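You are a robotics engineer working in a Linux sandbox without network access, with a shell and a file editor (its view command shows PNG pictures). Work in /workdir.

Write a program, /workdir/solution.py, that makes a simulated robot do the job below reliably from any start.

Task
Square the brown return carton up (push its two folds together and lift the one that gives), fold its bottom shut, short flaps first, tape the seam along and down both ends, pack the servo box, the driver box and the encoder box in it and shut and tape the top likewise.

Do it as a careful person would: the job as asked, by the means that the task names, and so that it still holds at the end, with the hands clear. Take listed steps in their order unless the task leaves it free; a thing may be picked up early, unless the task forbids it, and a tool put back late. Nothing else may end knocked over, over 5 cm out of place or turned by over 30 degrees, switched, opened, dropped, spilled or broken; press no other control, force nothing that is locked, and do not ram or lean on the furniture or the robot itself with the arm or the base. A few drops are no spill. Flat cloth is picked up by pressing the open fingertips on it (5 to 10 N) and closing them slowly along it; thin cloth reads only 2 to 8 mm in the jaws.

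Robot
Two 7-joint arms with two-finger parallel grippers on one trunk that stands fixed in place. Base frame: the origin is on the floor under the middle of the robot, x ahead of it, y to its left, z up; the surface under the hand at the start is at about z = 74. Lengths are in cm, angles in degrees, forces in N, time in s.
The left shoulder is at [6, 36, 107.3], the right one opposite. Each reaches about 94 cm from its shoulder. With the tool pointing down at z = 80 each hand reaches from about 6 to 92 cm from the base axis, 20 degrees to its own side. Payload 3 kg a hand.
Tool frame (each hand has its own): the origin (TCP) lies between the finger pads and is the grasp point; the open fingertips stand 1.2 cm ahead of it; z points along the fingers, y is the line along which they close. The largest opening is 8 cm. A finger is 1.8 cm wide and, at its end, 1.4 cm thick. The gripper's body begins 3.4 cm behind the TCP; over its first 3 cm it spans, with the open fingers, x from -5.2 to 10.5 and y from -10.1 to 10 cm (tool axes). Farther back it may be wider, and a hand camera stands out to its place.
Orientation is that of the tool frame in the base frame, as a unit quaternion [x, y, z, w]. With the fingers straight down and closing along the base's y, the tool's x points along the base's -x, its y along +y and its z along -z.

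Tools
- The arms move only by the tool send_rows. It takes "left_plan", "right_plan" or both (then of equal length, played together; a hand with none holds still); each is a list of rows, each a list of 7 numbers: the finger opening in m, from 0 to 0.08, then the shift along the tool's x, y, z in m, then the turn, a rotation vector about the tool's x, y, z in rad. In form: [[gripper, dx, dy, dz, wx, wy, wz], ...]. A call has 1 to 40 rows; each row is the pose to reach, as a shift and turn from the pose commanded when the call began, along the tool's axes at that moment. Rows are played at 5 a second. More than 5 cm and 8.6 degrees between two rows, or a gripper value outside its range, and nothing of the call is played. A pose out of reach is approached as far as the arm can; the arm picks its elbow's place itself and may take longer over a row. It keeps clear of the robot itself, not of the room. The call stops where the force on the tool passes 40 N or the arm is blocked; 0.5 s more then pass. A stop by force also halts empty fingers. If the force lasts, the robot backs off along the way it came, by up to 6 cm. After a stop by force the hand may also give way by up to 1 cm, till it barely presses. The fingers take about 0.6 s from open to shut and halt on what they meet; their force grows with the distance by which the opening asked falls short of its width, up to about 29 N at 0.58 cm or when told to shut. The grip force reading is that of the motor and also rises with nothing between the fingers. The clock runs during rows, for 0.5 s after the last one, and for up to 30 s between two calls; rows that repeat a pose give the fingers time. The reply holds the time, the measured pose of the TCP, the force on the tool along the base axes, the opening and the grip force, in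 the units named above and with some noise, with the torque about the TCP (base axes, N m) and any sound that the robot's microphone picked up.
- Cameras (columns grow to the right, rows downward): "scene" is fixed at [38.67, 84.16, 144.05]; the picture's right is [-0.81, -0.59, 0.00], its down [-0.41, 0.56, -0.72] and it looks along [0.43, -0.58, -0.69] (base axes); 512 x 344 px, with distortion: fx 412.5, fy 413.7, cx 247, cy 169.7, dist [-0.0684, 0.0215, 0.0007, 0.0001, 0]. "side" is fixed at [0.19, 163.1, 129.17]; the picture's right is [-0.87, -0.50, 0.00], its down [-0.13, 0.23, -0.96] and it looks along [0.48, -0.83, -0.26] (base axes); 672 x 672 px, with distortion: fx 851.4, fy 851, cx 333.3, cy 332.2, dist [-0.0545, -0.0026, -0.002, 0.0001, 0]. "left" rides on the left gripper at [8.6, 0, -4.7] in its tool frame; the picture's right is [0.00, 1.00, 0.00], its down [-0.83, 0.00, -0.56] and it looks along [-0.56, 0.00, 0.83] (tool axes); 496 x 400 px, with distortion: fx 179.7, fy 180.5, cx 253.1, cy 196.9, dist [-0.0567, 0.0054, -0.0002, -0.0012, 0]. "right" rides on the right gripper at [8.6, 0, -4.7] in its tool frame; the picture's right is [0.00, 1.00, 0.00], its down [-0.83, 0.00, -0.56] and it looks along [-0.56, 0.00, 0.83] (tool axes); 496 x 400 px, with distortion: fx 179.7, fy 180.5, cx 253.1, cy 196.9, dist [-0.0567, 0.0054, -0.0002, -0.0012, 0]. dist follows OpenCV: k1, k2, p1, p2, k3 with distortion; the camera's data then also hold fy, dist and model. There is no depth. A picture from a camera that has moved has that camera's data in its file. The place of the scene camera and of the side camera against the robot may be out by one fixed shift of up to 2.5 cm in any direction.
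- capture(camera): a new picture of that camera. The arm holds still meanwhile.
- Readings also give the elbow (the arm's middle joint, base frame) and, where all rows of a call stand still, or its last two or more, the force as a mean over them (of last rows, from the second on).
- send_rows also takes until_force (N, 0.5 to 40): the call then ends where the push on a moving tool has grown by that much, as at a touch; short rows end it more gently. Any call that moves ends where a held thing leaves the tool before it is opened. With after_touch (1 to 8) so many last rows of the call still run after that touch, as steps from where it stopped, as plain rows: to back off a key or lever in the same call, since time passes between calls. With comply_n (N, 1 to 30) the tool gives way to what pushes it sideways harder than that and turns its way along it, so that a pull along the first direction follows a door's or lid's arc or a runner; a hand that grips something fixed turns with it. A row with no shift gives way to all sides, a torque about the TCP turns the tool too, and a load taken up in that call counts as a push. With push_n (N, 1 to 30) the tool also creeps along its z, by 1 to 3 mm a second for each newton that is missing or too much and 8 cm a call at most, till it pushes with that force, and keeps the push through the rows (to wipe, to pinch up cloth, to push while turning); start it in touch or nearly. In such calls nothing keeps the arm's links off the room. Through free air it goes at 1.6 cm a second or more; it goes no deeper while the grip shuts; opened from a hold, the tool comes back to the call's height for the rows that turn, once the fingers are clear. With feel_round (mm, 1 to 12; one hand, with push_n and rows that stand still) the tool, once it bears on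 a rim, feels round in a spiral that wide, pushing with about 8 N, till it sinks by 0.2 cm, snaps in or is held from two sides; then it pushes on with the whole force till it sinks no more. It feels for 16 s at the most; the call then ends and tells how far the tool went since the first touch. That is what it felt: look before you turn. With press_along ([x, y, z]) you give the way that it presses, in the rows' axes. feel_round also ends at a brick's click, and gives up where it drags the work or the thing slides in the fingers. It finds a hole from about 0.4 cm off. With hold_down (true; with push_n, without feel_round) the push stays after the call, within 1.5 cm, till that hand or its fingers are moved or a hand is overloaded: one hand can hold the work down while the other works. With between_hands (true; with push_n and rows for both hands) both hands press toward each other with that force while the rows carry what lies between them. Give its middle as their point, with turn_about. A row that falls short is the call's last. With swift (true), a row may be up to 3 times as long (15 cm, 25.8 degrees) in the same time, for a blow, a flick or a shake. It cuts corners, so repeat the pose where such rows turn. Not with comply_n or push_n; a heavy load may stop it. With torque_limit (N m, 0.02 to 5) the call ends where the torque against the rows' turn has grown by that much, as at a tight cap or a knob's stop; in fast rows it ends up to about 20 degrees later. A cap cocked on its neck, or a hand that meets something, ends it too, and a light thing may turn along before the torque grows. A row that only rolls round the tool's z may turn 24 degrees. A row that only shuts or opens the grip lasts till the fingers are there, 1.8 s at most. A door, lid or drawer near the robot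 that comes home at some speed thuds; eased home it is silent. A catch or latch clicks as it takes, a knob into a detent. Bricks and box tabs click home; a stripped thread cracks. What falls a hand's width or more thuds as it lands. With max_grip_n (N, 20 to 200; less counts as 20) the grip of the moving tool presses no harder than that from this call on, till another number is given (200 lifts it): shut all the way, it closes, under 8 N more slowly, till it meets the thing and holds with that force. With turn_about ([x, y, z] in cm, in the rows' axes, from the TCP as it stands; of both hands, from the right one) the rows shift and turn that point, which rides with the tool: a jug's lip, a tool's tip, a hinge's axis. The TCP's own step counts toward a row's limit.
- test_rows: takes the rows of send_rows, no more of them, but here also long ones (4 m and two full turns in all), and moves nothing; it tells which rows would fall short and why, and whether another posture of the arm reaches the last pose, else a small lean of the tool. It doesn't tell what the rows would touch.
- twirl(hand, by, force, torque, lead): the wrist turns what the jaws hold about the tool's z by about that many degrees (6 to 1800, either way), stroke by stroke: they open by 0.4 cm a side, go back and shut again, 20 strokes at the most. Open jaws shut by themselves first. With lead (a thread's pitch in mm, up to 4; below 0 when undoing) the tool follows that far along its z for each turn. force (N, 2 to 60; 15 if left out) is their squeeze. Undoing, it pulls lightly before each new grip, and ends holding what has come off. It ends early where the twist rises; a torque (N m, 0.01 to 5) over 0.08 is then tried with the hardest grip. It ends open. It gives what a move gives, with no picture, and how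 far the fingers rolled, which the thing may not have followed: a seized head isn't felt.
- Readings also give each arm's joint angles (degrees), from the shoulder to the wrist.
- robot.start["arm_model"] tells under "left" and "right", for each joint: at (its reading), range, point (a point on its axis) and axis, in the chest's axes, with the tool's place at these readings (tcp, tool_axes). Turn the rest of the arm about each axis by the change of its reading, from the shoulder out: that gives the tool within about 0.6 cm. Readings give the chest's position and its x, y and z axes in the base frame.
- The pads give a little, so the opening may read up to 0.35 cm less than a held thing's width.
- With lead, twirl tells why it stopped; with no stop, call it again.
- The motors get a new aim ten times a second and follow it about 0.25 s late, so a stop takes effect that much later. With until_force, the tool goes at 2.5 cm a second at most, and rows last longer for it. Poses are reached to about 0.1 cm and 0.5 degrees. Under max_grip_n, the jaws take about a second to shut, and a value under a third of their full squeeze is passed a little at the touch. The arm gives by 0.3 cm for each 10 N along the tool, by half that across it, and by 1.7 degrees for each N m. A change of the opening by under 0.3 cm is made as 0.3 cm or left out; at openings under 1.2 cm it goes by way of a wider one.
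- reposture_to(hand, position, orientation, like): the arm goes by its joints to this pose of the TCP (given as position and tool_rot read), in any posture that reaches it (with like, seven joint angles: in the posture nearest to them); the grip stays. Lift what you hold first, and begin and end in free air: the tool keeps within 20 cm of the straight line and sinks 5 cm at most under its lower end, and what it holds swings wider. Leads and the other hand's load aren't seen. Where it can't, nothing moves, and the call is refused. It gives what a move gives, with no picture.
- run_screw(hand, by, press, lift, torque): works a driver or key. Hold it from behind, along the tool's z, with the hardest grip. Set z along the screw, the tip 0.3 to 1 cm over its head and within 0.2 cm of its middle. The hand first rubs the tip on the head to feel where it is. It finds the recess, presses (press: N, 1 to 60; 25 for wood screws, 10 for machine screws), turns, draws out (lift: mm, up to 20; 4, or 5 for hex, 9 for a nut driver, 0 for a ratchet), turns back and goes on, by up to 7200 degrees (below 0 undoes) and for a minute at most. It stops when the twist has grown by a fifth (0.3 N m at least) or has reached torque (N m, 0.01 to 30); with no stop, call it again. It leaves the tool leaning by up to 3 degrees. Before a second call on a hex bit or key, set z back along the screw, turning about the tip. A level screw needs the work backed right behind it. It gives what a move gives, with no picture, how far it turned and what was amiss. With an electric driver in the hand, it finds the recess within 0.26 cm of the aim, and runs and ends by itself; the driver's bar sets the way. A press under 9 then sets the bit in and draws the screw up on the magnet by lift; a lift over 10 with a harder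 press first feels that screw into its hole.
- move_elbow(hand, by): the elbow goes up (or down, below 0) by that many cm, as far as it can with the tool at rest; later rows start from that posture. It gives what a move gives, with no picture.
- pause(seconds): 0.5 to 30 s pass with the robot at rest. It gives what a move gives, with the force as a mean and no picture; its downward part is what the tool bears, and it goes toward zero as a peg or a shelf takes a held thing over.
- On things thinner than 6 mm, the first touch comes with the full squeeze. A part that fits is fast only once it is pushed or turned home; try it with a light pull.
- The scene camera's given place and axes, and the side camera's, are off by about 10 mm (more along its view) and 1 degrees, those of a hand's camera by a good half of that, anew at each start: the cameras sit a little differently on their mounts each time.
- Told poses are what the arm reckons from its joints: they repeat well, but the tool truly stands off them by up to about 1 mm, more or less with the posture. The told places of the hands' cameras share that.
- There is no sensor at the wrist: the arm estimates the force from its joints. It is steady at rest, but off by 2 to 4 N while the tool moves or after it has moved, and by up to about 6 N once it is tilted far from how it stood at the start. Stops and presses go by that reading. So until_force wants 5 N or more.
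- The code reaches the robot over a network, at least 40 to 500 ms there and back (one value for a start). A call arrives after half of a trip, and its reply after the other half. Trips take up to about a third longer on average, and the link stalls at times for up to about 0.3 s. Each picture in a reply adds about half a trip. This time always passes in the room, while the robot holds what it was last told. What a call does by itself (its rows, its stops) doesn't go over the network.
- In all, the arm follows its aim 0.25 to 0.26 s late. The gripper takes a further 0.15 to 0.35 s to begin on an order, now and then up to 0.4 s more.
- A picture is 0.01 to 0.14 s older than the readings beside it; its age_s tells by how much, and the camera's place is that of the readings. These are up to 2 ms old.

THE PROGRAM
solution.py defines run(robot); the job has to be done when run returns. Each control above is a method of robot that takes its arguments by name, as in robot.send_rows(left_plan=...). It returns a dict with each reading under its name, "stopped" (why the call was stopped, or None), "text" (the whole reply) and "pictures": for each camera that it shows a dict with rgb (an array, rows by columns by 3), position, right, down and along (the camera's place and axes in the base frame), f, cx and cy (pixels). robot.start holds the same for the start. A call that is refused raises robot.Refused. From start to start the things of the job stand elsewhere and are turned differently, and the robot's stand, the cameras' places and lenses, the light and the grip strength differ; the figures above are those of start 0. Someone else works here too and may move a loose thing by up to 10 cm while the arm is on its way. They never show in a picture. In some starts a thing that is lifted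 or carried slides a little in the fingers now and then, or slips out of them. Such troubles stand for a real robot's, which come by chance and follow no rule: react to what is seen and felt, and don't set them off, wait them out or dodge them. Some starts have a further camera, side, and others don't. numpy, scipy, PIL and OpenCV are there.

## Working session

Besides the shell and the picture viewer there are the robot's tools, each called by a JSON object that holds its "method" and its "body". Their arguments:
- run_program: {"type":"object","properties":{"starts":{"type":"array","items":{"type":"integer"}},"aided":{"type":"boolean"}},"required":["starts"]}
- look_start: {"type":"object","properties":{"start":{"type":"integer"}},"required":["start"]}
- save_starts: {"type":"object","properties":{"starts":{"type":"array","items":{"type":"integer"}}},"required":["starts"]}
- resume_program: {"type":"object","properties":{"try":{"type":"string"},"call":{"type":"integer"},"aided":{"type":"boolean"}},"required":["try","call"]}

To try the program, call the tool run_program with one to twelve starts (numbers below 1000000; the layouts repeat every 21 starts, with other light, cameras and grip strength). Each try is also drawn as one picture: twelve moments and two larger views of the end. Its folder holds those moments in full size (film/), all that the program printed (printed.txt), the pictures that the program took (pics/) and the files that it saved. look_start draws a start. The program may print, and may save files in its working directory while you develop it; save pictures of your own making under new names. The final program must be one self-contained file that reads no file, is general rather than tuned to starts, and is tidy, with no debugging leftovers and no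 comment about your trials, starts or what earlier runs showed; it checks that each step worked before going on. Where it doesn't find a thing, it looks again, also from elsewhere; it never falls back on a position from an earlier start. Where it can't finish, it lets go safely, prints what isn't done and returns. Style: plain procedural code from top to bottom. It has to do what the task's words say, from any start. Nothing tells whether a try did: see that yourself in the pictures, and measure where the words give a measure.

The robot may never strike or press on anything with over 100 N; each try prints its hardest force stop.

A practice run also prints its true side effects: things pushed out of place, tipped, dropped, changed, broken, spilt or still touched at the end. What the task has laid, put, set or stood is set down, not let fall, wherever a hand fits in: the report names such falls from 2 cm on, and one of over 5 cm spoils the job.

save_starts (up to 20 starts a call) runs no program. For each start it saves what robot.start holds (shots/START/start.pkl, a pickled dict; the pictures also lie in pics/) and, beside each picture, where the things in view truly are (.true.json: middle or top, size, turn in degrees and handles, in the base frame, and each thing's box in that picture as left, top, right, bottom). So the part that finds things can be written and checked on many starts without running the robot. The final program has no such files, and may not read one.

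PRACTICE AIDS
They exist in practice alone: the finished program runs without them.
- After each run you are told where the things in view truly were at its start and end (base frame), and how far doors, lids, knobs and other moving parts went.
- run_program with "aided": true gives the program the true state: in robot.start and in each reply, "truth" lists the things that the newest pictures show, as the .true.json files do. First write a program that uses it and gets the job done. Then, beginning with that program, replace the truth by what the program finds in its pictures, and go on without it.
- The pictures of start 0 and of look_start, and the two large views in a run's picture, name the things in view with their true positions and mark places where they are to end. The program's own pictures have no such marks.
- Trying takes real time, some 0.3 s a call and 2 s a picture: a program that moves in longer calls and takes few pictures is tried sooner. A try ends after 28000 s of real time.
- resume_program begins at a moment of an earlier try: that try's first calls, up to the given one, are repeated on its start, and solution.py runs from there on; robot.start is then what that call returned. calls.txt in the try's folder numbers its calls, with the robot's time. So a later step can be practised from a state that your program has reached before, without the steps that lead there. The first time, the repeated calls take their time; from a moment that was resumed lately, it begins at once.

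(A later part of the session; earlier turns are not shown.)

```bash
cd /workdir; cat src/c_job.py
```

```text
# ------------------------------------------------------------------ the boxes

def box_axes(camera_yaw, raise_camera, roll=0.0):
    """Tool axes with the camera toward that yaw and raised, then rolled about the camera's heading."""
    side = heading(camera_yaw)
    return turned(side, roll) @ leaning(-side, raise_camera, side)


def box_grip(hand, box, height, tilts):
    """The first grip across the box, among those tilts, that the hand reaches, or None."""
    yaws = sorted((box.yaw, box.yaw + 180), key=lambda yaw: abs(wrapped(yaw - 180 + 45 * SIDE[hand])))
    for raise_camera, roll in tilts:
        for yaw in yaws:
            pose = tips_at(at_height(box.centre, height), box_axes(yaw, raise_camera, roll))
            if within_reach(hand, pose) and within_reach(hand, shifted(pose, 8 * Z)):
                return SimpleNamespace(pose=pose, yaw=yaw, raise_camera=raise_camera)
    return None


def close_on_box(hand, name, pose):
    width = BOXES[name][1]
    now.opening[hand] = width + 1.8
    travel(hand, shifted(pose, 5 * Z), pose[0][2] + 8)
    move(hand, pose, step=1.5)
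    if abs(set_jaws(hand, 0.0, max_grip=20) - width) > 0.6:
        set_jaws(hand, width + 1.8)
        move(hand, shifted(pose, 8 * Z))
        raise Trouble('the jaws missed the ' + name)


def shift_box(hand, name, box, place):
    """Sets a box down at that place, its length pointing away from the robot."""
    height = TABLE + max(1.5, BOXES[name][2] - 2.2)
    tilts = sorted(((up, roll) for up in (0, 10, 20, 30, -10) for roll in (0, 8, -8, 16, -16)),
                   key=lambda tilt: abs(tilt[0]) + 2 * abs(tilt[1]))
    grip = box_grip(hand, box, height, tilts)
    if grip is None:
        raise Trouble('the %s is out of reach' % name)
    close_on_box(hand, name, grip.pose)
    yaw = 0 if abs(wrapped(grip.yaw)) < 90 else 180
    down = tips_at(at_height(place, height + 0.1), box_axes(yaw, grip.raise_camera))
    move(hand, shifted(grip.pose, 4.8 * Z), shifted(down, 4.8 * Z), shifted(down, Z), step=2.5, turn=6)
    move(hand, down, step=0.5)
    set_jaws(hand, BOXES[name][1] + 1.8)
    move(hand, shifted(down, 8 * Z))


def free_place(hand, name, boxes, site):
    """The nearest place beside the work that is clear of the other boxes."""
    if hand == 'right':
        return np.array([site[0] - 3, -18.5, 0.0])
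    places = [np.array([site[0] + x, y, 0.0]) for x in (-1, 6, 13) for y in range(58, 78, 3)]
    others = [box.centre for other, box in boxes.items() if other != name]
    places = [place for place in places if all(np.linalg.norm(place - other) > 11.5 for other in others)]
    return min(places, key=lambda place: np.linalg.norm(place - boxes[name].centre) + 3 * place[0])


def in_the_way(name, box, site):
    length, width, _ = BOXES[name]
    half_x = (length * abs(cos(box.yaw)) + width * abs(sin(box.yaw))) / 2
    half_y = (length * abs(sin(box.yaw)) + width * abs(cos(box.yaw))) / 2
    beside = box.centre[1] - site[1]
    if beside < 0:
        return beside + half_y > -33.5
    return beside - half_y < (30.0 if box.centre[0] - half_x < site[0] + 13 else 22.0)


def clear_boxes(site):
    boxes = {name: find_box(name) for name in BOXES}
    for name in BOXES:
        if in_the_way(name, boxes[name], site):
            hand = 'left' if boxes[name].centre[1] > site[1] else 'right'
            shift_box(hand, name, boxes[name], free_place(hand, name, boxes, site))
            boxes[name] = find_box(name)
            rest(hand)


def pack(name, hand, carton, along, roll, height, site):
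    """Lowers a box, lying across the carton, to that far from its middle and lets go."""
    tall = BOXES[name][2]
    box = find_box(name)
    grip = box_grip(hand, box, TABLE + tall - 1.15, [(12, 0)])
    if grip is None:
        shift_box(hand, name, box, free_place(hand, name, {other: find_box(other) for other in BOXES}, site))
        grip = box_grip(hand, find_box(name), TABLE + tall - 1.15, [(12, 0)])
    close_on_box(hand, name, grip.pose)
    yaw = yaw_of(carton.across)
    floor = RIM['top'] - 8.7
    down = tips_at(at_height(carton.centre + along * carton.along + 0.5 * carton.across, floor + height),
                   box_axes(yaw, 12, roll))
    above = at_height(down[0], RIM['top'] + 10), down[1]
    move(hand, shifted(grip.pose, Z), step=0.5)
    move(hand, (at_height(grip.pose[0], above[0][2]), grip.pose[1]), above, step=3, turn=6)
    move(hand, shifted(down, 1.5 * Z), step=1.2)
    move(hand, down, step=0.4)
    set_jaws(hand, BOXES[name][1] + 0.6)
    move(hand, shifted(down, 2 * Z - 1.0 * down[1][:, 2]), step=0.6)
    move(hand, shifted(now.pose[hand], 12 * Z), step=2)
    rest(hand)


# ------------------------------------------------------------------ the tape gun

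GUN_GRIP = np.array([-4.3, -1.8, 0.0])    # in the gun's frame: x to its head, z up while it lies
GUN_ROLLER = np.array([14.1, -5.15, 0.0])
GUN_HEIGHT = TABLE + 2.9
GUN_IN_HAND = np.array([-4.1, 1.7, 1.12]), turned(Y, 14.5) @ DOWN


def gun_grip(gun):
    axes = turned(Z, gun.yaw)
    return at_height(gun.centre + axes @ GUN_GRIP, GUN_HEIGHT), axes @ leaning(-X, 14, -X)


def take_gun():
    gun = find_gun()
    grip = gun_grip(gun)
    now.opening['right'] = 5.0
    travel('right', shifted(grip, 6 * Z), TABLE + 16)
    move('right', grip, step=2)
    if not 1.9 < set_jaws('right', 0.0) < 2.6:
        raise Trouble("the jaws missed the tape gun's handle")
    return gun


def lay_gun(gun):
    grip = gun_grip(gun)
    move('right', shifted(grip, 2 * Z), step=2.5, turn=5)
    move('right', grip, step=0.5)
    set_jaws('right', 5.0)
    move('right', shifted(grip, 8 * Z))
    rest('right')


def roller_at(point, seam, slope):
    """The right hand's pose with the gun's roller there and its handle sloping from upright toward seam."""
    head = -Z * cos(slope) - seam * sin(slope)
    back = -seam * cos(slope) + Z * sin(slope)
    place, turn = GUN_IN_HAND
    axes = np.column_stack([head, back, np.cross(head, back)]) @ turn.T
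    return point - axes @ (place + turn @ GUN_ROLLER), axes


# ------------------------------------------------------------------ squaring and turning the carton

def drag_flat(site):
    """Slides the flat carton to the site, with its bottom flaps toward the robot."""
    for _ in range(4):
        flat = find_flat()
        turn = wrapped(-90 - flat.yaw)
        if abs(turn) < 3 and np.linalg.norm(flat.centre - site) < 1.5:
            return flat
        end = DOWN if turn > -100 else turned(Z, 180) @ DOWN
        start = turned(Z, -turn) @ end
        now.opening['left'] = 8.0
        travel('left', tips_at(at_height(flat.centre, TABLE + 2.5), start), TABLE + 14)
        if not move('left', tips_at(at_height(flat.centre, TABLE), start), until_force=6):
            raise Trouble('the flat carton was not felt')
        height = now.pose['left'][0][2] - 0.4
        move('left', (at_height(flat.centre, height), start), (at_height(site, height), end), step=1.5, turn=4)
        move('left', shifted(now.pose['left'], 12 * Z))
    raise Trouble('the flat carton would not slide to its place')


def on_folds(flat, angle, gap, lift=0.0):
    """Both hands at the folds of the tube when it is opened by that angle; gap is left at each fold."""
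    e = heading(flat.yaw)
    tip_up = np.interp(angle, [85, 100, 135], [0, 8, 22])
    to_left = LENGTH * (Z * sin(tip_up) - e * cos(tip_up))
    to_right = WIDTH * (e * cos(angle - tip_up) + Z * sin(angle - tip_up))
    corner = at_height(flat.centre, TABLE + BOARD) + e * ((LENGTH + WIDTH) / 2 - WIDTH * cos(min(angle, 60)))
    line = unit(to_right - to_left)
    left = corner + to_left - gap * line + np.interp(angle, [30, 90], [0, 0.8]) * (1 - tip_up / 22) * Z
    right = corner + to_right + gap * line + (lift - np.interp(angle, [2, 40], [0.18, 0])) * Z
    left_axes = leaning(-e, np.interp(angle, [10, 35, 75, 100, 135], [6, 22, 26, 42, 62]), -e)
    right_axes = leaning(e, np.interp(angle, [8, 40, 100], [12, 22, 42]), -e)
    return (tips_at(left + FINGER_WIDTH / 2 * left_axes[:, 0], left_axes),
            tips_at(right - FINGER_WIDTH / 2 * right_axes[:, 0], right_axes))


def feel_table(hand, pose):
    """Touches the table under that pose; tells how much higher it lies than reckoned."""
    lowest = (pose[0] + TIP * pose[1][:, 2])[2] - FINGER_WIDTH / 2 * abs(pose[1][2, 0])
    touching = shifted(pose, (TABLE - lowest) * Z)
    move(hand, shifted(touching, 0.5 * Z), step=1.5)
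    touched = move(hand, shifted(touching, -0.6 * Z), step=0.07, until_force=6)
    error = measured(hand)[0][2] - touching[0][2]
    move(hand, shifted(touching, (error + 0.3) * Z))
    if not touched or abs(error) > 0.45:
        raise Trouble('the table was not felt beside the fold')
    return error


def square_up(flat):
    """Pushes the folds together, lifts the right one and bends the creases past square, so that they stay."""
    def hands(angle, gap, lift=0.0):
        return [shifted(pose, error * Z) for pose, error in zip(on_folds(flat, angle, gap, lift), errors)]

    def sweep(start, end):
        move_both(*[hands(angle, np.interp(angle, [10, 40, 90], [-0.9, -0.6, -0.3]))
                    for angle in np.linspace(start, end, int(abs(end - start) / 3) + 2)[1:]])

    def squeeze():
        return (force('right') - force('left') - free) @ heading(flat.yaw) / 2

    now.opening.update(left=4.0, right=4.0)
    travel_both(both_shifted(on_folds(flat, 2, 1.5), 5 * Z), TABLE + 16)
    errors = [feel_table(hand, pose) for hand, pose in zip(HANDS, on_folds(flat, 2, 1.5))]
    move_both(hands(2, 1.1), step=0.2)
    free = force('right') - force('left')
    move_both(hands(2, -0.4), hands(2, -0.6, 1.0), hands(2, -0.8, 1.2), step=0.2)
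    move_both(hands(2, -1.2, 1.3), step=0.1)
    if not 4 < squeeze() < 22:
        raise Trouble('the folds did not give')
    sweep(8, 40)
    if squeeze() < 3:
        raise Trouble('a fold slipped from the fingers')
    sweep(40, 135)
    sweep(135, 86)
    left, right = hands(70, 2.5)
    move_both((shifted(left, 2 * Z), shifted(right, 3 * Z)), step=1)


def roll_over(carton, start, end, rolls, lean=8.0, opening=4.0, lift=5.0):
    """Holds the carton between both hands at its short walls and rolls it a quarter turn away from the robot.

    start and end are the places of the middle between the hands before and after.
    """
    along = carton.along

    def hands(middle, half, roll):
        return [tips_at(middle + out * (half + FINGER_WIDTH / 2 * sin(lean)),
                        turned(along, roll) @ leaning(out, 90 - lean, Z)) for out in (along, -along)]

    half = LENGTH / 2 + BOARD
    now.opening.update(left=opening, right=opening)
    travel_both(hands(start + 12 * Z, half + 3.5, rolls[0]))
    move_both(hands(start, half + 2.5, rolls[0]), step=3)
    move_both(hands(start, half + 0.8, rolls[0]), step=0.6)
    before = force('left') - force('right')
    for squeeze in np.arange(0.1, 1.4, 0.2):
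        move_both(hands(start, half - squeeze, rolls[0]), step=0.4)
        if (force('left') - force('right') - before) @ along / 2 > 7:
            break
    else:
        raise Trouble('the carton was not felt between the hands')
    move_both(*[hands(start + (end + Z - start) * k + Z * lift * sin(180 * k) ** 0.6, half - squeeze,
                      np.interp(k, [0.05, 0.9], rolls)) for k in np.linspace(0, 1, 25)[1:]])
    move_both(hands(end, half - squeeze, rolls[1]), step=0.3)
    move_both(hands(end, half + 2.5, rolls[1]), step=0.7)
    move_both(hands(end + 14 * Z, half + 4, rolls[1]))


def stand_bottom_up(site):
    tube = find_carton('lying')
    roll_over(tube, at_height(tube.centre, TABLE + 10), at_height(site + 2.63 * X, TABLE + 11.6), (-45, 45))


def turn_upright(site):
    carton = find_carton('bottom')
    roll_over(carton, at_height(carton.centre - 2.6 * carton.across, TABLE + 11.6), at_height(site, TABLE + 10),
              (-45, 45))
    carton = find_carton('lying')
    roll_over(carton, at_height(carton.centre - 1.6 * carton.across, TABLE + 10.9),
              at_height(site + 3.5 * X, TABLE + 6.9), (-78, 12), lean=14, opening=2.5, lift=3.5)


# ------------------------------------------------------------------ the flaps

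def hinges(carton, end, short):
    """The hinge's middle and the outward direction of the left hand's flap and of the right hand's."""
    out, half = (carton.along, LENGTH / 2) if short else (carton.across, WIDTH / 2)
    middle = at_height(carton.centre, RIM[end] - BOARD * short)
    return [(middle + half * out, out), (middle - half * out, -out)]


def on_flap(hinge, out, fold, lean, radius, camera_side, faces=(-FINGER_WIDTH / 2, FINGER_WIDTH / 2), board=BOARD):
    """The pose in which a finger bears from the side out on a flap that is folded in by that angle.

    faces tells how far the finger's outer and inner face lie inward of the tool's axis.
    """
    up_flap, off_flap = Z * cos(fold) - out * sin(fold), out * cos(fold) + Z * sin(fold)
    up_finger, inward = Z * cos(lean) + out * sin(lean), Z * sin(lean) - out * cos(lean)
    outer, inner = faces
    if fold < -lean:
        tips = FLAP * up_flap - (FLAP - radius) * up_finger - inner * inward
    elif fold < 90 - lean:
        tips = radius * up_flap - inner * inward
    else:
        tips = (radius - inner + outer) * up_flap - outer * inward
    return tips_at(hinge + board * off_flap + tips, leaning(out, lean, camera_side))


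def arc(start, end):
    return np.linspace(start, end, int(abs(end - start) / 6) + 2)


def fold_short_flaps(carton, end, start, most):
    """Bends both short flaps in past square, each with the inner finger of an open hand."""
    flaps = hinges(carton, end, short=True)

    def hands(fold, gap=0.0):
        return [shifted(on_flap(hinge, out, fold, np.interp(fold, [120, 170], [20, 3]),
                                np.interp(fold, [-30, 0], [5.2, 4.4]), -carton.across,
                                faces=(4.0, 4.0 + FINGER_THICKNESS)), gap * out) for hinge, out in flaps]

    now.opening.update(left=8.0, right=8.0)
    travel_both(hands(start, 1.8))
    move_both(*[hands(fold) for fold in arc(start, most)], step=1)
    move_both(*[hands(fold) for fold in arc(most, 50)], step=1.5)
    move_both(both_shifted(hands(50), 8 * Z))


def on_long_flap(hand, carton, end, fold, gap=0.0):
    hinge, out = hinges(carton, end, short=False)[HANDS.index(hand)]
    lean = np.interp(fold, [20, 80], [5, 22]) if hand == 'left' else np.interp(fold, [0, 60], [42, 52])
    return shifted(on_flap(hinge, out, fold, lean, np.interp(fold, [20, 80], [5.2, 4.2]), out), gap * out)


def fold_long_flaps_together(carton):
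    def hands(fold, gap=0.0):
        return [on_long_flap(hand, carton, 'bottom', fold, gap) for hand in HANDS]

    now.opening.update(left=8.0, right=8.0)
    travel_both(hands(0, 1.8))
    move_both(*[hands(fold) for fold in arc(0, 45)], step=0.8)
    move_both(*[hands(fold) for fold in arc(45, 92)], step=0.8)
    move_both(*[hands(fold) for fold in arc(92, 30)], step=1.5)
    move_both(both_shifted(hands(30), 6 * Z))


def fold_long_flaps_in_turn(carton):
    """The left hand holds both short flaps down while the right folds the near flap; then the far one."""
    hold = tips_at(at_height(carton.centre + 4.3 * carton.across, RIM['top']), tool_axes(-Z, carton.across))
    now.opening.update(left=8.0, right=8.0)
    travel_both([shifted(hold, 7 * Z), on_long_flap('right', carton, 'top', -75, 2.0)], RIM['top'] + 12)
    move('left', hold, step=0.8)
    move('right', *[on_long_flap('right', carton, 'top', fold) for fold in arc(-75, 92)], step=1)
    move('left', shifted(hold, 3 * Z), step=1.5)
    travel('left', on_long_flap('left', carton, 'top', -75, 1.8), RIM['top'] + 9)
    move('left', *[on_long_flap('left', carton, 'top', fold) for fold in arc(-75, 92)], step=1)
    move_both(*[[on_long_flap(hand, carton, 'top', fold) for hand in HANDS] for fold in arc(92, 25)], step=1.5)
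    move_both(both_shifted([now.pose[hand] for hand in HANDS], 6 * Z))


def spread_flaps(carton, short):
    """Bends a pair of top flaps far outward, so that they stay out of the hands' way."""
    flaps = hinges(carton, 'top', short)

    def hands(spread):
        return [on_flap(hinge, -out, spread, -np.interp(spread, [20, 110], [18, 0]),
                        np.interp(spread, [20, 100], [5.3, 4.4]), out, board=0.0) for hinge, out in flaps]

    now.opening.update(left=6.0, right=6.0)
    travel_both(hands(-10), RIM['top'] + 11)
    move_both(*[hands(spread) for spread in arc(-10, 138)], step=1)
    move_both(*[hands(spread) for spread in arc(138, 55)], step=1.5)
    move_both(both_shifted(hands(55), 8 * Z))


# ------------------------------------------------------------------ taping

TAPE_SITE = np.array([69.0, 3.0, 0.0])
TAPE_YAW = 168.0
GUN_WAIT = np.array([66.0, -22.0, 104.0])


def end_hold(centre, along, height):
    """The left hand's open fingers on both long flaps, near one end of the seam."""
    return tips_at(at_height(centre + 7 * along, height), leaning(along, 30, along))


def side_hold(carton, height):
    """The left hand's fingers beside the seam."""
    side = np.cross(carton.along, Z)
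    return tips_at(at_height(carton.centre + 5.7 * side, height), leaning(side, 40, side))


def slide_carton(carton, height, centre, yaw):
    """Presses the long flaps down and slides the carton to that place and yaw."""
    now.opening['left'] = 8.0
    travel('left', end_hold(carton.centre, carton.along, height + 5.5), height + 9)
    move('left', end_hold(carton.centre, carton.along, height), step=0.6)
    start = yaw_of(carton.along)
    move('left', *[end_hold(carton.centre + (centre - carton.centre) * k, heading(start + (yaw - start) * k), height)
                   for k in np.linspace(0, 1, 25)[1:]])
    return carton_at(centre, yaw)


def run_tape(carton, top):
    """Rolls the tape up the far wall, along the seam and down the near wall, and tears it off."""
    seam = carton.along
    middle = at_height(carton.centre, top)
    wall = LENGTH / 2 + BOARD + 1.1
    at = [-wall - 3.0, 5.0, 20.0]

    def roll(*goals, step=0.6):
        poses = []
        for goal in goals:
            count = int(max(math.dist(at[:2], goal[:2]) / step, abs(goal[2] - at[2]) / 5)) + 1
            poses += [roller_at(middle + x * seam + z * Z, seam, slope)
                      for x, z, slope in np.linspace(at, goal, count + 1)[1:]]
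            at[:] = goal
        move('right', *poses)

    move('right', roller_at(middle + at[0] * seam + at[1] * Z, seam, at[2]), step=3, turn=6)
    roll((-wall - 2.5, 2.0, -20), (-wall - 1.2, -6.2, -20), step=1.5)
    for x in (-wall - 0.3, -wall, -wall + 0.25, -wall + 0.55):
        roll((x, -6.2, -20))
    roll((x, -0.5, -20))
    roll((x - 0.1, 1.0, -20), (-wall + 0.7, 1.9, -15), (-9.3, 1.9, 0))
    for z in (1.3, 1.0, 0.8):
        roll((-9.3, z, 0))
    roll((-4.0, z, 5))
    hold = side_hold(carton, top + 0.15)
    move('left', shifted(now.pose['left'], 3 * Z + seam), step=1.5)
    move('left', shifted(now.pose['left'], 3 * Z + 10 * np.cross(seam, Z)), shifted(hold, 4 * Z + 2 * np.cross(seam, Z)),
         shifted(hold, Z))
    move('left', hold, step=0.3)
    roll((-2.0, z, 10), (10.0, z, 10))
    roll((11.3, 1.6, 15), (wall + 0.9, 1.0, 58), (wall + 0.9, -1.3, 82), step=1)
    for x in (wall + 0.2, wall - 0.1, wall - 0.35, wall - 0.6):
        roll((x, -1.3, 82))
    roll((x, -3.3, 88), (x, -7.0, 88))
    roll((x + 10, -7.0, 88), step=1)
    roll((x + 8, 5.0, 70), step=2)


def tape_seam(end, site, park):
    top = RIM[end] + BOARD
    carton = find_carton(end)
    take_gun()
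    move('right', shifted(now.pose['right'], 3 * Z), step=0.5)
    move('right', (GUN_WAIT, now.pose['right'][1]), step=2.5)
    lying = now.pose['right']
    carton = slide_carton(carton, top + 0.1, TAPE_SITE, TAPE_YAW)
    run_tape(carton, top)
    move('right', shifted(now.pose['right'], 6 * Z - 18 * Y), lying, step=3, turn=6)
    move('left', shifted(now.pose['left'], 3 * Z), step=1.5)
    slide_carton(carton, top + 0.05, site, 90.0)
    move('left', shifted(now.pose['left'], 3 * Z), step=1.5)
    rest('left')
    lay_gun(park)


def carton_at(centre, yaw):
    along = heading(yaw)
    return SimpleNamespace(centre=at_height(centre, 0.0), along=along, across=np.cross(along, Z))
```

```bash
cd /workdir; cat dev/aid.py; cat dev/r1.py; cat dev/mk; tail -30 runs/040_start6/log.txt
```

```text
# ================= dev harness =================
import sys, pickle, os
np.set_printoptions(precision=2, suppress=True, linewidth=170)
DEV = SimpleNamespace(n=0, truth={}, quiet=False, log=open('log.txt', 'w', buffering=1), k=0, seen={})
def log(*a): print(*a, file=DEV.log)
def T(name):
    return DEV.truth.get(name) or DEV.truth.get('brown return carton ' + name)
def cstate():
    out = []
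    for t in now.readings.get('truth') or []:
        n = t['name']
        if n == 'brown return carton': out.insert(0, 'C%s y%.0f t%s' % (','.join('%.1f' % v for v in t['centre']), t['yaw'], t.get('tilt')))
        elif n.startswith('brown') and 'now' in t and abs(t['now']) > 1.5 and 'back wall' not in n and 'right wall' not in n:
            out.append('%s=%.0f' % (''.join(w[0] for w in n.split()[3:5]), t['now']))
    moved = []
    for t in now.readings.get('truth') or []:
        n = t['name']
        if not n.startswith('brown'):
            v = (tuple(t['centre']), t['yaw'], t.get('tilt'))
            if DEV.seen.setdefault(n, v) != v: moved.append('[%s %s y%.0f t%s]' % (n[:5], ','.join('%.1f' % x for x in v[0]), v[1], v[2])); DEV.seen[n] = v
    return ' '.join(out[:1] + sorted(out[1:]) + moved)
_take = take
def take(reply):
    h0 = len(now.heard); _take(reply); DEV.n += 1
    for t in reply.get('truth') or []: DEV.truth[t['name']] = t
    f = sys._getframe(1); names = []
    while f and f.f_code.co_name != 'run':
        if f.f_code.co_name not in ('follow', 'move', 'move_both', 'travel', 'travel_both', 'take', 'snap', 'photo'): names.append('%s:%d' % (f.f_code.co_name, f.f_lineno))
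        f = f.f_back
    r = now.readings
    if 'left_position' in reply and not DEV.quiet:
        f1 = lambda v: ','.join('%.1f' % x for x in v)
        fm = lambda v: ','.join('%.0f' % x for x in v)
        log('%d t%.0f %s L%s F%s o%.1f R%s F%s o%.2f | %s %s %s' % (DEV.n, r['time'], '<'.join(names[:2]), f1(r['left_position']), fm(r['left_force']), r['left_opening'], f1(r['right_position']), fm(r['right_force']), r['right_opening'], cstate(), ' '.join(now.heard[h0:]), reply['stopped'] or ''))
        extra = [l for l in reply['text'].splitlines() if l.strip() and not l.startswith(('left_', 'right_', 'time', 'chest', 'heard', 'left joints', 'right joints', 'taken', 'stops so far')) and l != reply['stopped']]
        if extra and not reply['stopped']: log('   >>', ' / '.join(extra)[:260])
        for h in HANDS:
            q = r[h + '_joint angles']
            if abs(q[4]) > 160 or q[5] < -29 or q[6] > 115 or q[6] < -205 or q[3] < 32 or abs(q[1]) > 95 or abs(q[0]) > 160 or abs(q[2]) > 160: log('   limit?', h, q)
    return reply
def snap(cam='side', tag=None):
    r = take(now.robot.capture(camera=cam)); pic = r['pictures'][cam]
    if tag:
        DEV.k += 1
        pickle.dump(dict(pic=pic, tag=tag, cam=cam, truth=dict(DEV.truth), fresh=[t['name'] for t in r.get('truth') or []], pose={h: measured(h) for h in HANDS}), open('look_%03d_%s_%s.pkl' % (DEV.k, tag, cam), 'wb'))
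    return pic
def refresh():
    for c in ('scene', 'side'): snap(c)
def hover(hand, target, height, spin=0.0, back=0.0):
    axes = turned(Z, spin) @ DOWN
    place = at_height(target, height) + back * axes[:, 0]
    while not within_reach(hand, (place, axes)): place = place + unit(at_height(SHOULDER[hand] - place, 0))
    return place, axes
def known(name):
    if not T(name): refresh()
    return T(name)
def find_box(name, close=False):
    t = known(name)
    hand = 'left' if t['centre'][1] > 18 else 'right'
    now.opening[hand] = 8.0
    travel(hand, hover(hand, t['centre'], TABLE + 16), TABLE + 28); snap(hand, name.split()[0])
    t = T(name); return SimpleNamespace(centre=at_height(t['centre'], 0), yaw=t['yaw'])
def find_gun():
    now.opening['right'] = 8.0
    t = T('red tape gun') or dict(centre=[78, 0, 0])
    travel('right', hover('right', t['centre'], TABLE + 22, back=3), TABLE + 28); snap('right', 'gun')
    t = T('red tape gun'); return SimpleNamespace(centre=at_height(t['centre'], 0), yaw=t['yaw'])
def find_flat():
    t = known('brown return carton'); now.opening['left'] = 8.0
    travel('left', hover('left', np.array(t['centre']) + 7 * heading(t['yaw']), TABLE + 24, back=1)); snap('left', 'flat')
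    t = T('brown return carton')
    return SimpleNamespace(centre=at_height(np.array(t['centre']) + 7 * heading(t['yaw']), 0), yaw=t['yaw'])
def true_carton(state):
    t = known('brown return carton'); yaw = 90 + wrapped(t['yaw'] - 90, 180)
    if yaw < 30: yaw += 180
    c = np.array(t['centre']); ac = np.cross(heading(yaw), Z)
    if state == 'bottom': c = c + 7.18 * ac
    if state == 'top': c = c - 7.18 * ac
    return carton_at(c, yaw)
def find_carton(state):
    now.opening.update(left=8.0, right=8.0)
    height = {'lying': 108, 'bottom': 113, 'top': 107}[state]
    travel_both([hover('left', SITE + [0, 6, 0], height, -15), hover('right', SITE + [-9, -22, 0], height - 3, 50)])
    snap('left', state); snap('right', state)
    if 'brown return carton' not in [t['name'] for t in now.readings['truth']]: refresh()
    c = true_carton(state); log('   carton', state, c.centre, yaw_of(c.along))
    return c
def begin(robot):
    now.robot = robot; now.readings.update(robot.start)
    for h in HANDS:
        now.pose[h] = measured(h); o = robot.start[h + '_opening']; now.opening[h] = 8.0 if o > 7.8 else o
    for t in robot.start.get('truth') or []: DEV.truth[t['name']] = t
def mark(s): log('####', s); print('#### %s (call %d, t=%.0f)' % (s, DEV.n, now.readings['time']), cstate())
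def run(robot):
    begin(robot)
    site = SITE
    try:
        rest_both(); clear_boxes(site); mark('boxes clear')
        home = take_gun(); park = SimpleNamespace(centre=np.array([site[0] + 13, -7.5, 0]), yaw=0.0)
        move('right', shifted(now.pose['right'], 2 * Z), step=0.5); lay_gun(park); mark('gun parked')
        flat = drag_flat(site); mark('dragged')
        square_up(flat); mark('squared')
        stand_bottom_up(site); mark('stood')
        fold_short_flaps(find_carton('bottom'), 'bottom', 0, 170); mark('short')
        fold_long_flaps_together(find_carton('bottom')); mark('long')
        tape_seam('bottom', site, park); mark('taped')
        turn_upright(site); mark('upright')
        spread_flaps(find_carton('top'), False); mark('spread long')
        spread_flaps(find_carton('top'), True); mark('spread short')
    except Trouble as e:
        print('TROUBLE', e)
    refresh()
SITE = np.array([66.0, 18.0, 0.0])
#!/bin/sh
cd /workdir; cat src/a_base.py src/c_job.py dev/aid.py dev/$1.py > solution.py && python3 -c "import ast;ast.parse(open('/workdir/solution.py').read())"
37 t78 square_up:415 L66.2,37.7,80.4 F-0,-1,0 o4.0 R66.3,-1.4,80.7 F-1,0,3 o4.00 | C66.2,25.2,74.2 y-90 t0 lw=2  
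38 t80 feel_table:393<square_up:416 L66.2,37.7,75.8 F1,-2,0 o4.0 R66.2,-1.4,80.7 F0,0,3 o4.00 | C66.2,25.2,74.2 y-90 t0 lw=2  
39 t83 feel_table:394<square_up:416 L66.2,37.8,75.3 F1,-1,1 o4.0 R66.2,-1.4,80.6 F0,-0,3 o4.00 | C66.2,25.2,74.2 y-90 t0 lw=2  stopped in row 12 (left hand): the force on the tool changed by as much as was asked; the commanded pose now lies on the row's line, as far along as the tool got
40 t84 feel_table:396<square_up:416 L66.2,37.6,75.6 F1,-2,0 o4.0 R66.2,-1.4,80.6 F0,-0,3 o4.00 | C66.2,25.2,74.2 y-90 t0 lw=2  
41 t86 feel_table:393<square_up:416 L66.2,37.6,75.6 F1,-2,0 o4.0 R66.2,-1.5,75.8 F-2,0,3 o4.00 | C66.2,25.2,74.2 y-90 t0 lw=2  
42 t89 feel_table:394<square_up:416 L66.2,37.6,75.6 F1,-2,0 o4.0 R66.2,-1.5,75.4 F-2,-1,4 o4.00 | C66.2,25.2,74.2 y-90 t0 lw=2  stopped in row 11 (right hand): the force on the tool changed by as much as was asked; the commanded pose now lies on the row's line, as far along as the tool got
43 t90 feel_table:396<square_up:416 L66.2,37.6,75.6 F1,-2,0 o4.0 R66.2,-1.3,75.6 F-3,-1,1 o4.00 | C66.2,25.2,74.2 y-90 t0 lw=2  
44 t92 square_up:417 L66.2,37.3,75.4 F2,-2,0 o4.0 R66.2,-1.0,75.7 F-2,-1,2 o4.00 | C66.2,25.2,74.2 y-90 t0 lw=2  
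45 t96 square_up:419 L66.2,36.1,75.4 F1,12,-1 o4.0 R66.4,0.2,76.8 F-1,-15,2 o4.00 | C66.3,25.2,74.2 y-90 t0 lw=6  
46 t98 square_up:420 L66.2,36.1,75.4 F1,20,-1 o4.0 R66.5,0.2,76.8 F-1,-22,3 o4.00 | C66.3,25.2,74.2 y-90 t0 lw=6  
47 t101 sweep:408<square_up:423 L66.3,33.2,75.5 F-3,11,2 o4.0 R66.4,0.2,84.3 F-1,-9,8 o4.00 | C66.3,22.0,74.4 y-90 t1 lw=42  
48 t108 sweep:408<square_up:426 L66.2,28.4,81.5 F0,7,-6 o4.0 R66.5,12.1,87.8 F-1,-11,11 o4.00 | C66.2,17.6,77.9 y-90 t22 lw=135  
49 t113 sweep:408<square_up:427 L66.2,29.5,76.0 F1,3,-0 o4.0 R66.3,5.8,88.9 F-4,-3,8 o4.00 | C66.3,17.4,74.7 y-90 t3 lw=93  
50 t115 square_up:429 L66.2,31.7,76.4 F0,-1,-0 o4.0 R66.1,-0.1,92.2 F-2,1,3 o4.00 | C66.2,17.4,74.2 y-90 t0 lw=81  
#### squared
51 t122 find_carton:741<stand_bottom_up:463 L66.0,23.9,108.0 F0,0,-1 o8.0 R57.0,-4.1,105.0 F-2,-1,2 o8.00 | C66.2,17.4,74.2 y-90 t0 lw=81  
   carton lying [66.2 17.4  0. ] 90.0
54 t130 roll_over:445<stand_bottom_up:464 L66.0,32.6,96.1 F-1,-2,0 o4.0 R66.1,2.2,96.1 F-2,-2,5 o4.00 | C66.2,17.4,74.2 y-90 t0 lw=81  
55 t132 roll_over:446<stand_bottom_up:464 L66.1,31.5,84.1 F-0,-2,1 o4.0 R66.0,3.2,84.1 F-4,-3,3 o4.00 | C66.2,17.4,74.2 y-90 t0 lw=81  
56 t134 roll_over:447<stand_bottom_up:464 L66.0,29.8,84.1 F-0,-2,0 o4.0 R66.0,4.9,84.0 F-2,-3,2 o4.00 | C66.1,18.6,74.2 y-90 t0 lw=81  
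57 t135 roll_over:450<stand_bottom_up:464 L66.1,29.3,84.1 F-1,4,0 o4.0 R66.2,5.7,84.2 F-2,-6,5 o4.03 | C66.2,18.4,74.2 y-89 t0 lw=85  
58 t136 roll_over:450<stand_bottom_up:464 L66.1,29.1,84.1 F-2,6,0 o4.0 R66.2,5.8,84.2 F-1,-8,5 o4.05 | C66.3,17.8,74.2 y-89 t0 lw=88  
59 t138 roll_over:450<stand_bottom_up:464 L66.1,29.1,84.1 F-1,8,0 o4.0 R66.2,5.8,84.2 F-0,-11,4 o4.05 | C66.2,17.8,74.2 y-89 t0 lw=88  
60 t147 roll_over:455<stand_bottom_up:464 L67.7,29.4,90.5 F-2,4,-2 o4.0 R68.0,6.1,90.5 F0,-10,2 o4.02 | C74.7,17.3,93.3 y-74 t97 lb=4 lw=108  
61 t151 roll_over:455<stand_bottom_up:464 L67.9,29.7,90.5 F-0,10,-2 o4.0 R68.0,6.0,90.7 F-2,-15,4 o4.00 | C72.2,17.8,94.5 y-90 t92 lb=3 lw=90  
   >> right hand out of reach, approached as far as the arm can: row 14 (row 14: joint 2, 7 at its end (1 is at the shoulder); short by 0.2 cm and 8.0 degrees)
   limit? right [-32.0, 99.1, 80.6, 95.6, -10.6, 26.6, -209.5]
62 t158 roll_over:455<stand_bottom_up:464 L65.7,30.0,90.4 F1,14,2 o4.0 R67.7,5.8,89.1 F-4,-20,1 o3.97 | C60.4,17.9,95.9 y-80 t138 lb=10 lw=85  
   >> right hand out of reach, approached as far as the arm can: row 32 (row 32: joint 2, 7 at its end (1 is at the shoulder); short by 0.8 cm and 1.0 degrees)
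   limit? right [-32.2, 99.4, 79.4, 95.5, -10.5, 27.0, -208.9]
```

```bash
cd /workdir; cat dev/kin.py; cat dev/cam.py; cat dev/v.py; ls runs | tail -5; ls runs/040_start6
```

```text
import numpy as np, pickle, math
from scipy.spatial.transform import Rotation as Rot
exec(open('/workdir/dev/lib0.py').read())
_s = pickle.load(open('/workdir/shots/0/start.pkl','rb'))
AM = _s['arm_model']; CH = np.array([0,0,107.3])
def rodr(a, t):
    K = np.array([[0,-a[2],a[1]],[a[2],0,-a[0]],[-a[1],a[0],0]])
    return np.eye(3) + math.sin(t)*K + (1-math.cos(t))*K@K
class Arm:
    def __init__(s, h):
        m = AM[h]; s.h=h
        s.at=np.array(m['at']); s.rng=np.array(m['range']); s.pt=np.array(m['point'])+CH
        s.ax=np.array([unit(a) for a in m['axis']]); s.tcp=np.array(m['tcp'])+CH
        U,_,V=np.linalg.svd(np.array(m['tool_axes']).T); s.R0=U@V
    def fk(s, q):
        R=np.eye(3); t=np.zeros(3); P=[];A=[]
        for i in range(7):
            P.append(R@s.pt[i]+t); A.append(R@s.ax[i])
            Ri=rodr(s.ax[i], math.radians(q[i]-s.at[i]))
            t=R@(s.pt[i]-Ri@s.pt[i])+t; R=R@Ri
        return R@s.tcp+t, R@s.R0, np.array(P), np.array(A)
    def ik(s, p, R, q, it=60, margin=2):
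        q=np.array(q,float); lo=s.rng[:,0]+margin; hi=s.rng[:,1]-margin
        lo[3]=30
        for k in range(it):
            pp,RR,P,A=s.fk(q)
            e=np.r_[(p-pp)/30, Rot.from_matrix(R@RR.T).as_rotvec()]
            J=np.vstack([np.cross(A,pp-P).T/30, A.T])
            u=(q-(lo+hi)/2)/((hi-lo)/2)
            g=-(u**5)*0.3; g[2]-=0.1*u[2]
            if k>it-8: g*=0
            Ji=J.T@np.linalg.inv(J@J.T+1e-3*np.eye(6))
            dq=Ji@e+(np.eye(7)-Ji@J)@g
            dq*=min(1,0.3/np.abs(dq).max()) if np.abs(dq).max()>0 else 1
            q=np.clip(q+np.degrees(dq),lo,hi)
        pp,RR,P,A=s.fk(q)
        return q, np.linalg.norm(p-pp), math.degrees(np.linalg.norm(Rot.from_matrix(R@RR.T).as_rotvec()))
    def reach(s,p,R,q0=None,tries=8):
        p=np.array(p,float); best=None; rs=np.random.RandomState(0)
        seeds=[q0 if q0 is not None else s.at]+[s.at+rs.uniform(-1,1,7)*[30,20,40,20,90,30,120] for _ in range(tries)]
        for q in seeds:
            r=s.ik(p,R,q)
            if best is None or r[1]+r[2]*.3<best[1]+best[2]*.3: best=r
            if best[1]<0.1 and best[2]<0.5: break
        return best
ARM={h:Arm(h) for h in ('left','right')}
def rep(h,p,R,q0=None,tag=''):
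    q,e,a=ARM[h].reach(p,R,q0); P=ARM[h].fk(q)[2]
    print(tag,h[0],'OK ' if e<.1 and a<.5 else 'BAD','%.1f %.1f'%(e,a),'q',q.round(0),'elbow',P[3].round(0),'wrist',P[5].round(0)); return q

def follow(h,poses,q,verbose=True):
    """differential following through the list of poses"""
    A=ARM[h]; p0,R0=A.fk(q)[:2]; worst=0
    for k,(p,R) in enumerate(poses):
        e_=0;mn=999
        for pp,RR in interp((p0,R0),(np.array(p,float),R),3,6):
            q,e,a=A.ik(pp,RR,q,it=14); e_=max(e_,e+a*.3); mn=min(mn,np.minimum(q-A.rng[:,0],A.rng[:,1]-q).min())
        P=A.fk(q)[2]
        if verbose: print(k,h[0],np.round(p),'err %.1f margin %.0f'%(e_,mn),'q',q.round(0),'elb',P[3].round(0),'wr',P[5].round(0))
        p0,R0=np.array(p,float),R; worst=max(worst,e_)
    return q
import numpy as np, cv2, pickle, json
def camR(pic): return np.column_stack([pic['right'], pic['down'], pic['along']])
def project(pic, P):
    q = (np.asarray(P, float) - np.array(pic['position'])) @ camR(pic)
    x, y = q[..., 0] / q[..., 2], q[..., 1] / q[..., 2]
    k1, k2, p1, p2, k3 = pic['dist']; r2 = x * x + y * y
    g = 1 + r2 * (k1 + r2 * (k2 + r2 * k3))
    return np.stack([pic['f'] * (x * g + 2 * p1 * x * y + p2 * (r2 + 2 * x * x)) + pic['cx'], pic['fy'] * (y * g + p1 * (r2 + 2 * y * y) + 2 * p2 * x * y) + pic['cy']], -1)
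def rays(pic, uv):
    K = np.array([[pic['f'], 0, pic['cx']], [0, pic['fy'], pic['cy']], [0, 0, 1]])
    n = cv2.undistortPointsIter(np.array(uv, float).reshape(-1, 1, 2), K, np.array(pic['dist'], float), None, None, (3, 50, 1e-9)).reshape(-1, 2)
    return np.c_[n, np.ones(len(n))] @ camR(pic).T
def ortho(pic, o, a, b, ar, br, res=0.05, grid=1):
    A, B = np.meshgrid(np.arange(ar[0], ar[1], res), np.arange(br[1], br[0], -res))
    uv = project(pic, o + A[..., None] * a + B[..., None] * b).astype(np.float32)
    im = cv2.remap(pic['rgb'], uv[..., 0], uv[..., 1], cv2.INTER_CUBIC)
    im = np.clip(255 * (im / 255.) ** 0.7, 0, 255).astype(np.uint8).copy()
    if grid:
        ov = im.copy()
        for x in np.arange(np.ceil(ar[0] / grid) * grid, ar[1], grid):
            c = int((x - ar[0]) / res); cv2.line(ov, (c, 0), (c, im.shape[0]), (0, 255, 255), 1); cv2.putText(im, '%g' % x, (c + 1, 10), 0, .35, (255, 255, 0)); cv2.putText(ov, '%g' % x, (c + 1, 10), 0, .35, (255, 255, 0))
        for y in np.arange(np.ceil(br[0] / grid) * grid, br[1], grid):
            c = int((br[1] - y) / res); cv2.line(ov, (0, c), (im.shape[1], c), (0, 255, 255), 1); cv2.putText(im, '%g' % y, (0, c - 1), 0, .35, (255, 255, 0)); cv2.putText(ov, '%g' % y, (0, c - 1), 0, .35, (255, 255, 0))
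        im = cv2.addWeighted(im, .8, ov, .2, 0)
    return im
def loadpic(f):
    d = json.load(open(f.replace('.png', '.json'))); d['rgb'] = cv2.imread(f)[..., ::-1].copy(); return d
def save(f, im): cv2.imwrite(f, im[..., ::-1])
#!/usr/bin/env python3
"""v.py out.png scale cols file[:x0,y0,x1,y1] ... : montage"""
import sys
from PIL import Image
out, sc, cols = sys.argv[1], float(sys.argv[2]), int(sys.argv[3])
ims = []
for a in sys.argv[4:]:
    f, _, c = a.partition(':')
    im = Image.open(f).convert('RGB')
    if c: im = im.crop(tuple(int(v) for v in c.split(',')))
    ims.append(im.resize((int(im.width * sc), int(im.height * sc)), Image.LANCZOS))
w = max(i.width for i in ims); h = max(i.height for i in ims)
rows = (len(ims) + cols - 1) // cols
W = Image.new('RGB', (w * min(cols, len(ims)), h * rows))
for k, im in enumerate(ims): W.paste(im, ((k % cols) * w, (k // cols) * h))
W.save(out)
036_start6
037_start6
038_start6
039_start6
040_start6
calls.txt
film
film.png
log.txt
look_001_servo_left.pkl
look_002_driver_left.pkl
look_003_encoder_right.pkl
look_004_encoder_right.pkl
look_005_gun_right.pkl
look_006_flat_left.pkl
look_007_flat_left.pkl
look_008_lying_left.pkl
look_009_lying_right.pkl
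pics
printed.txt
solution.py
```

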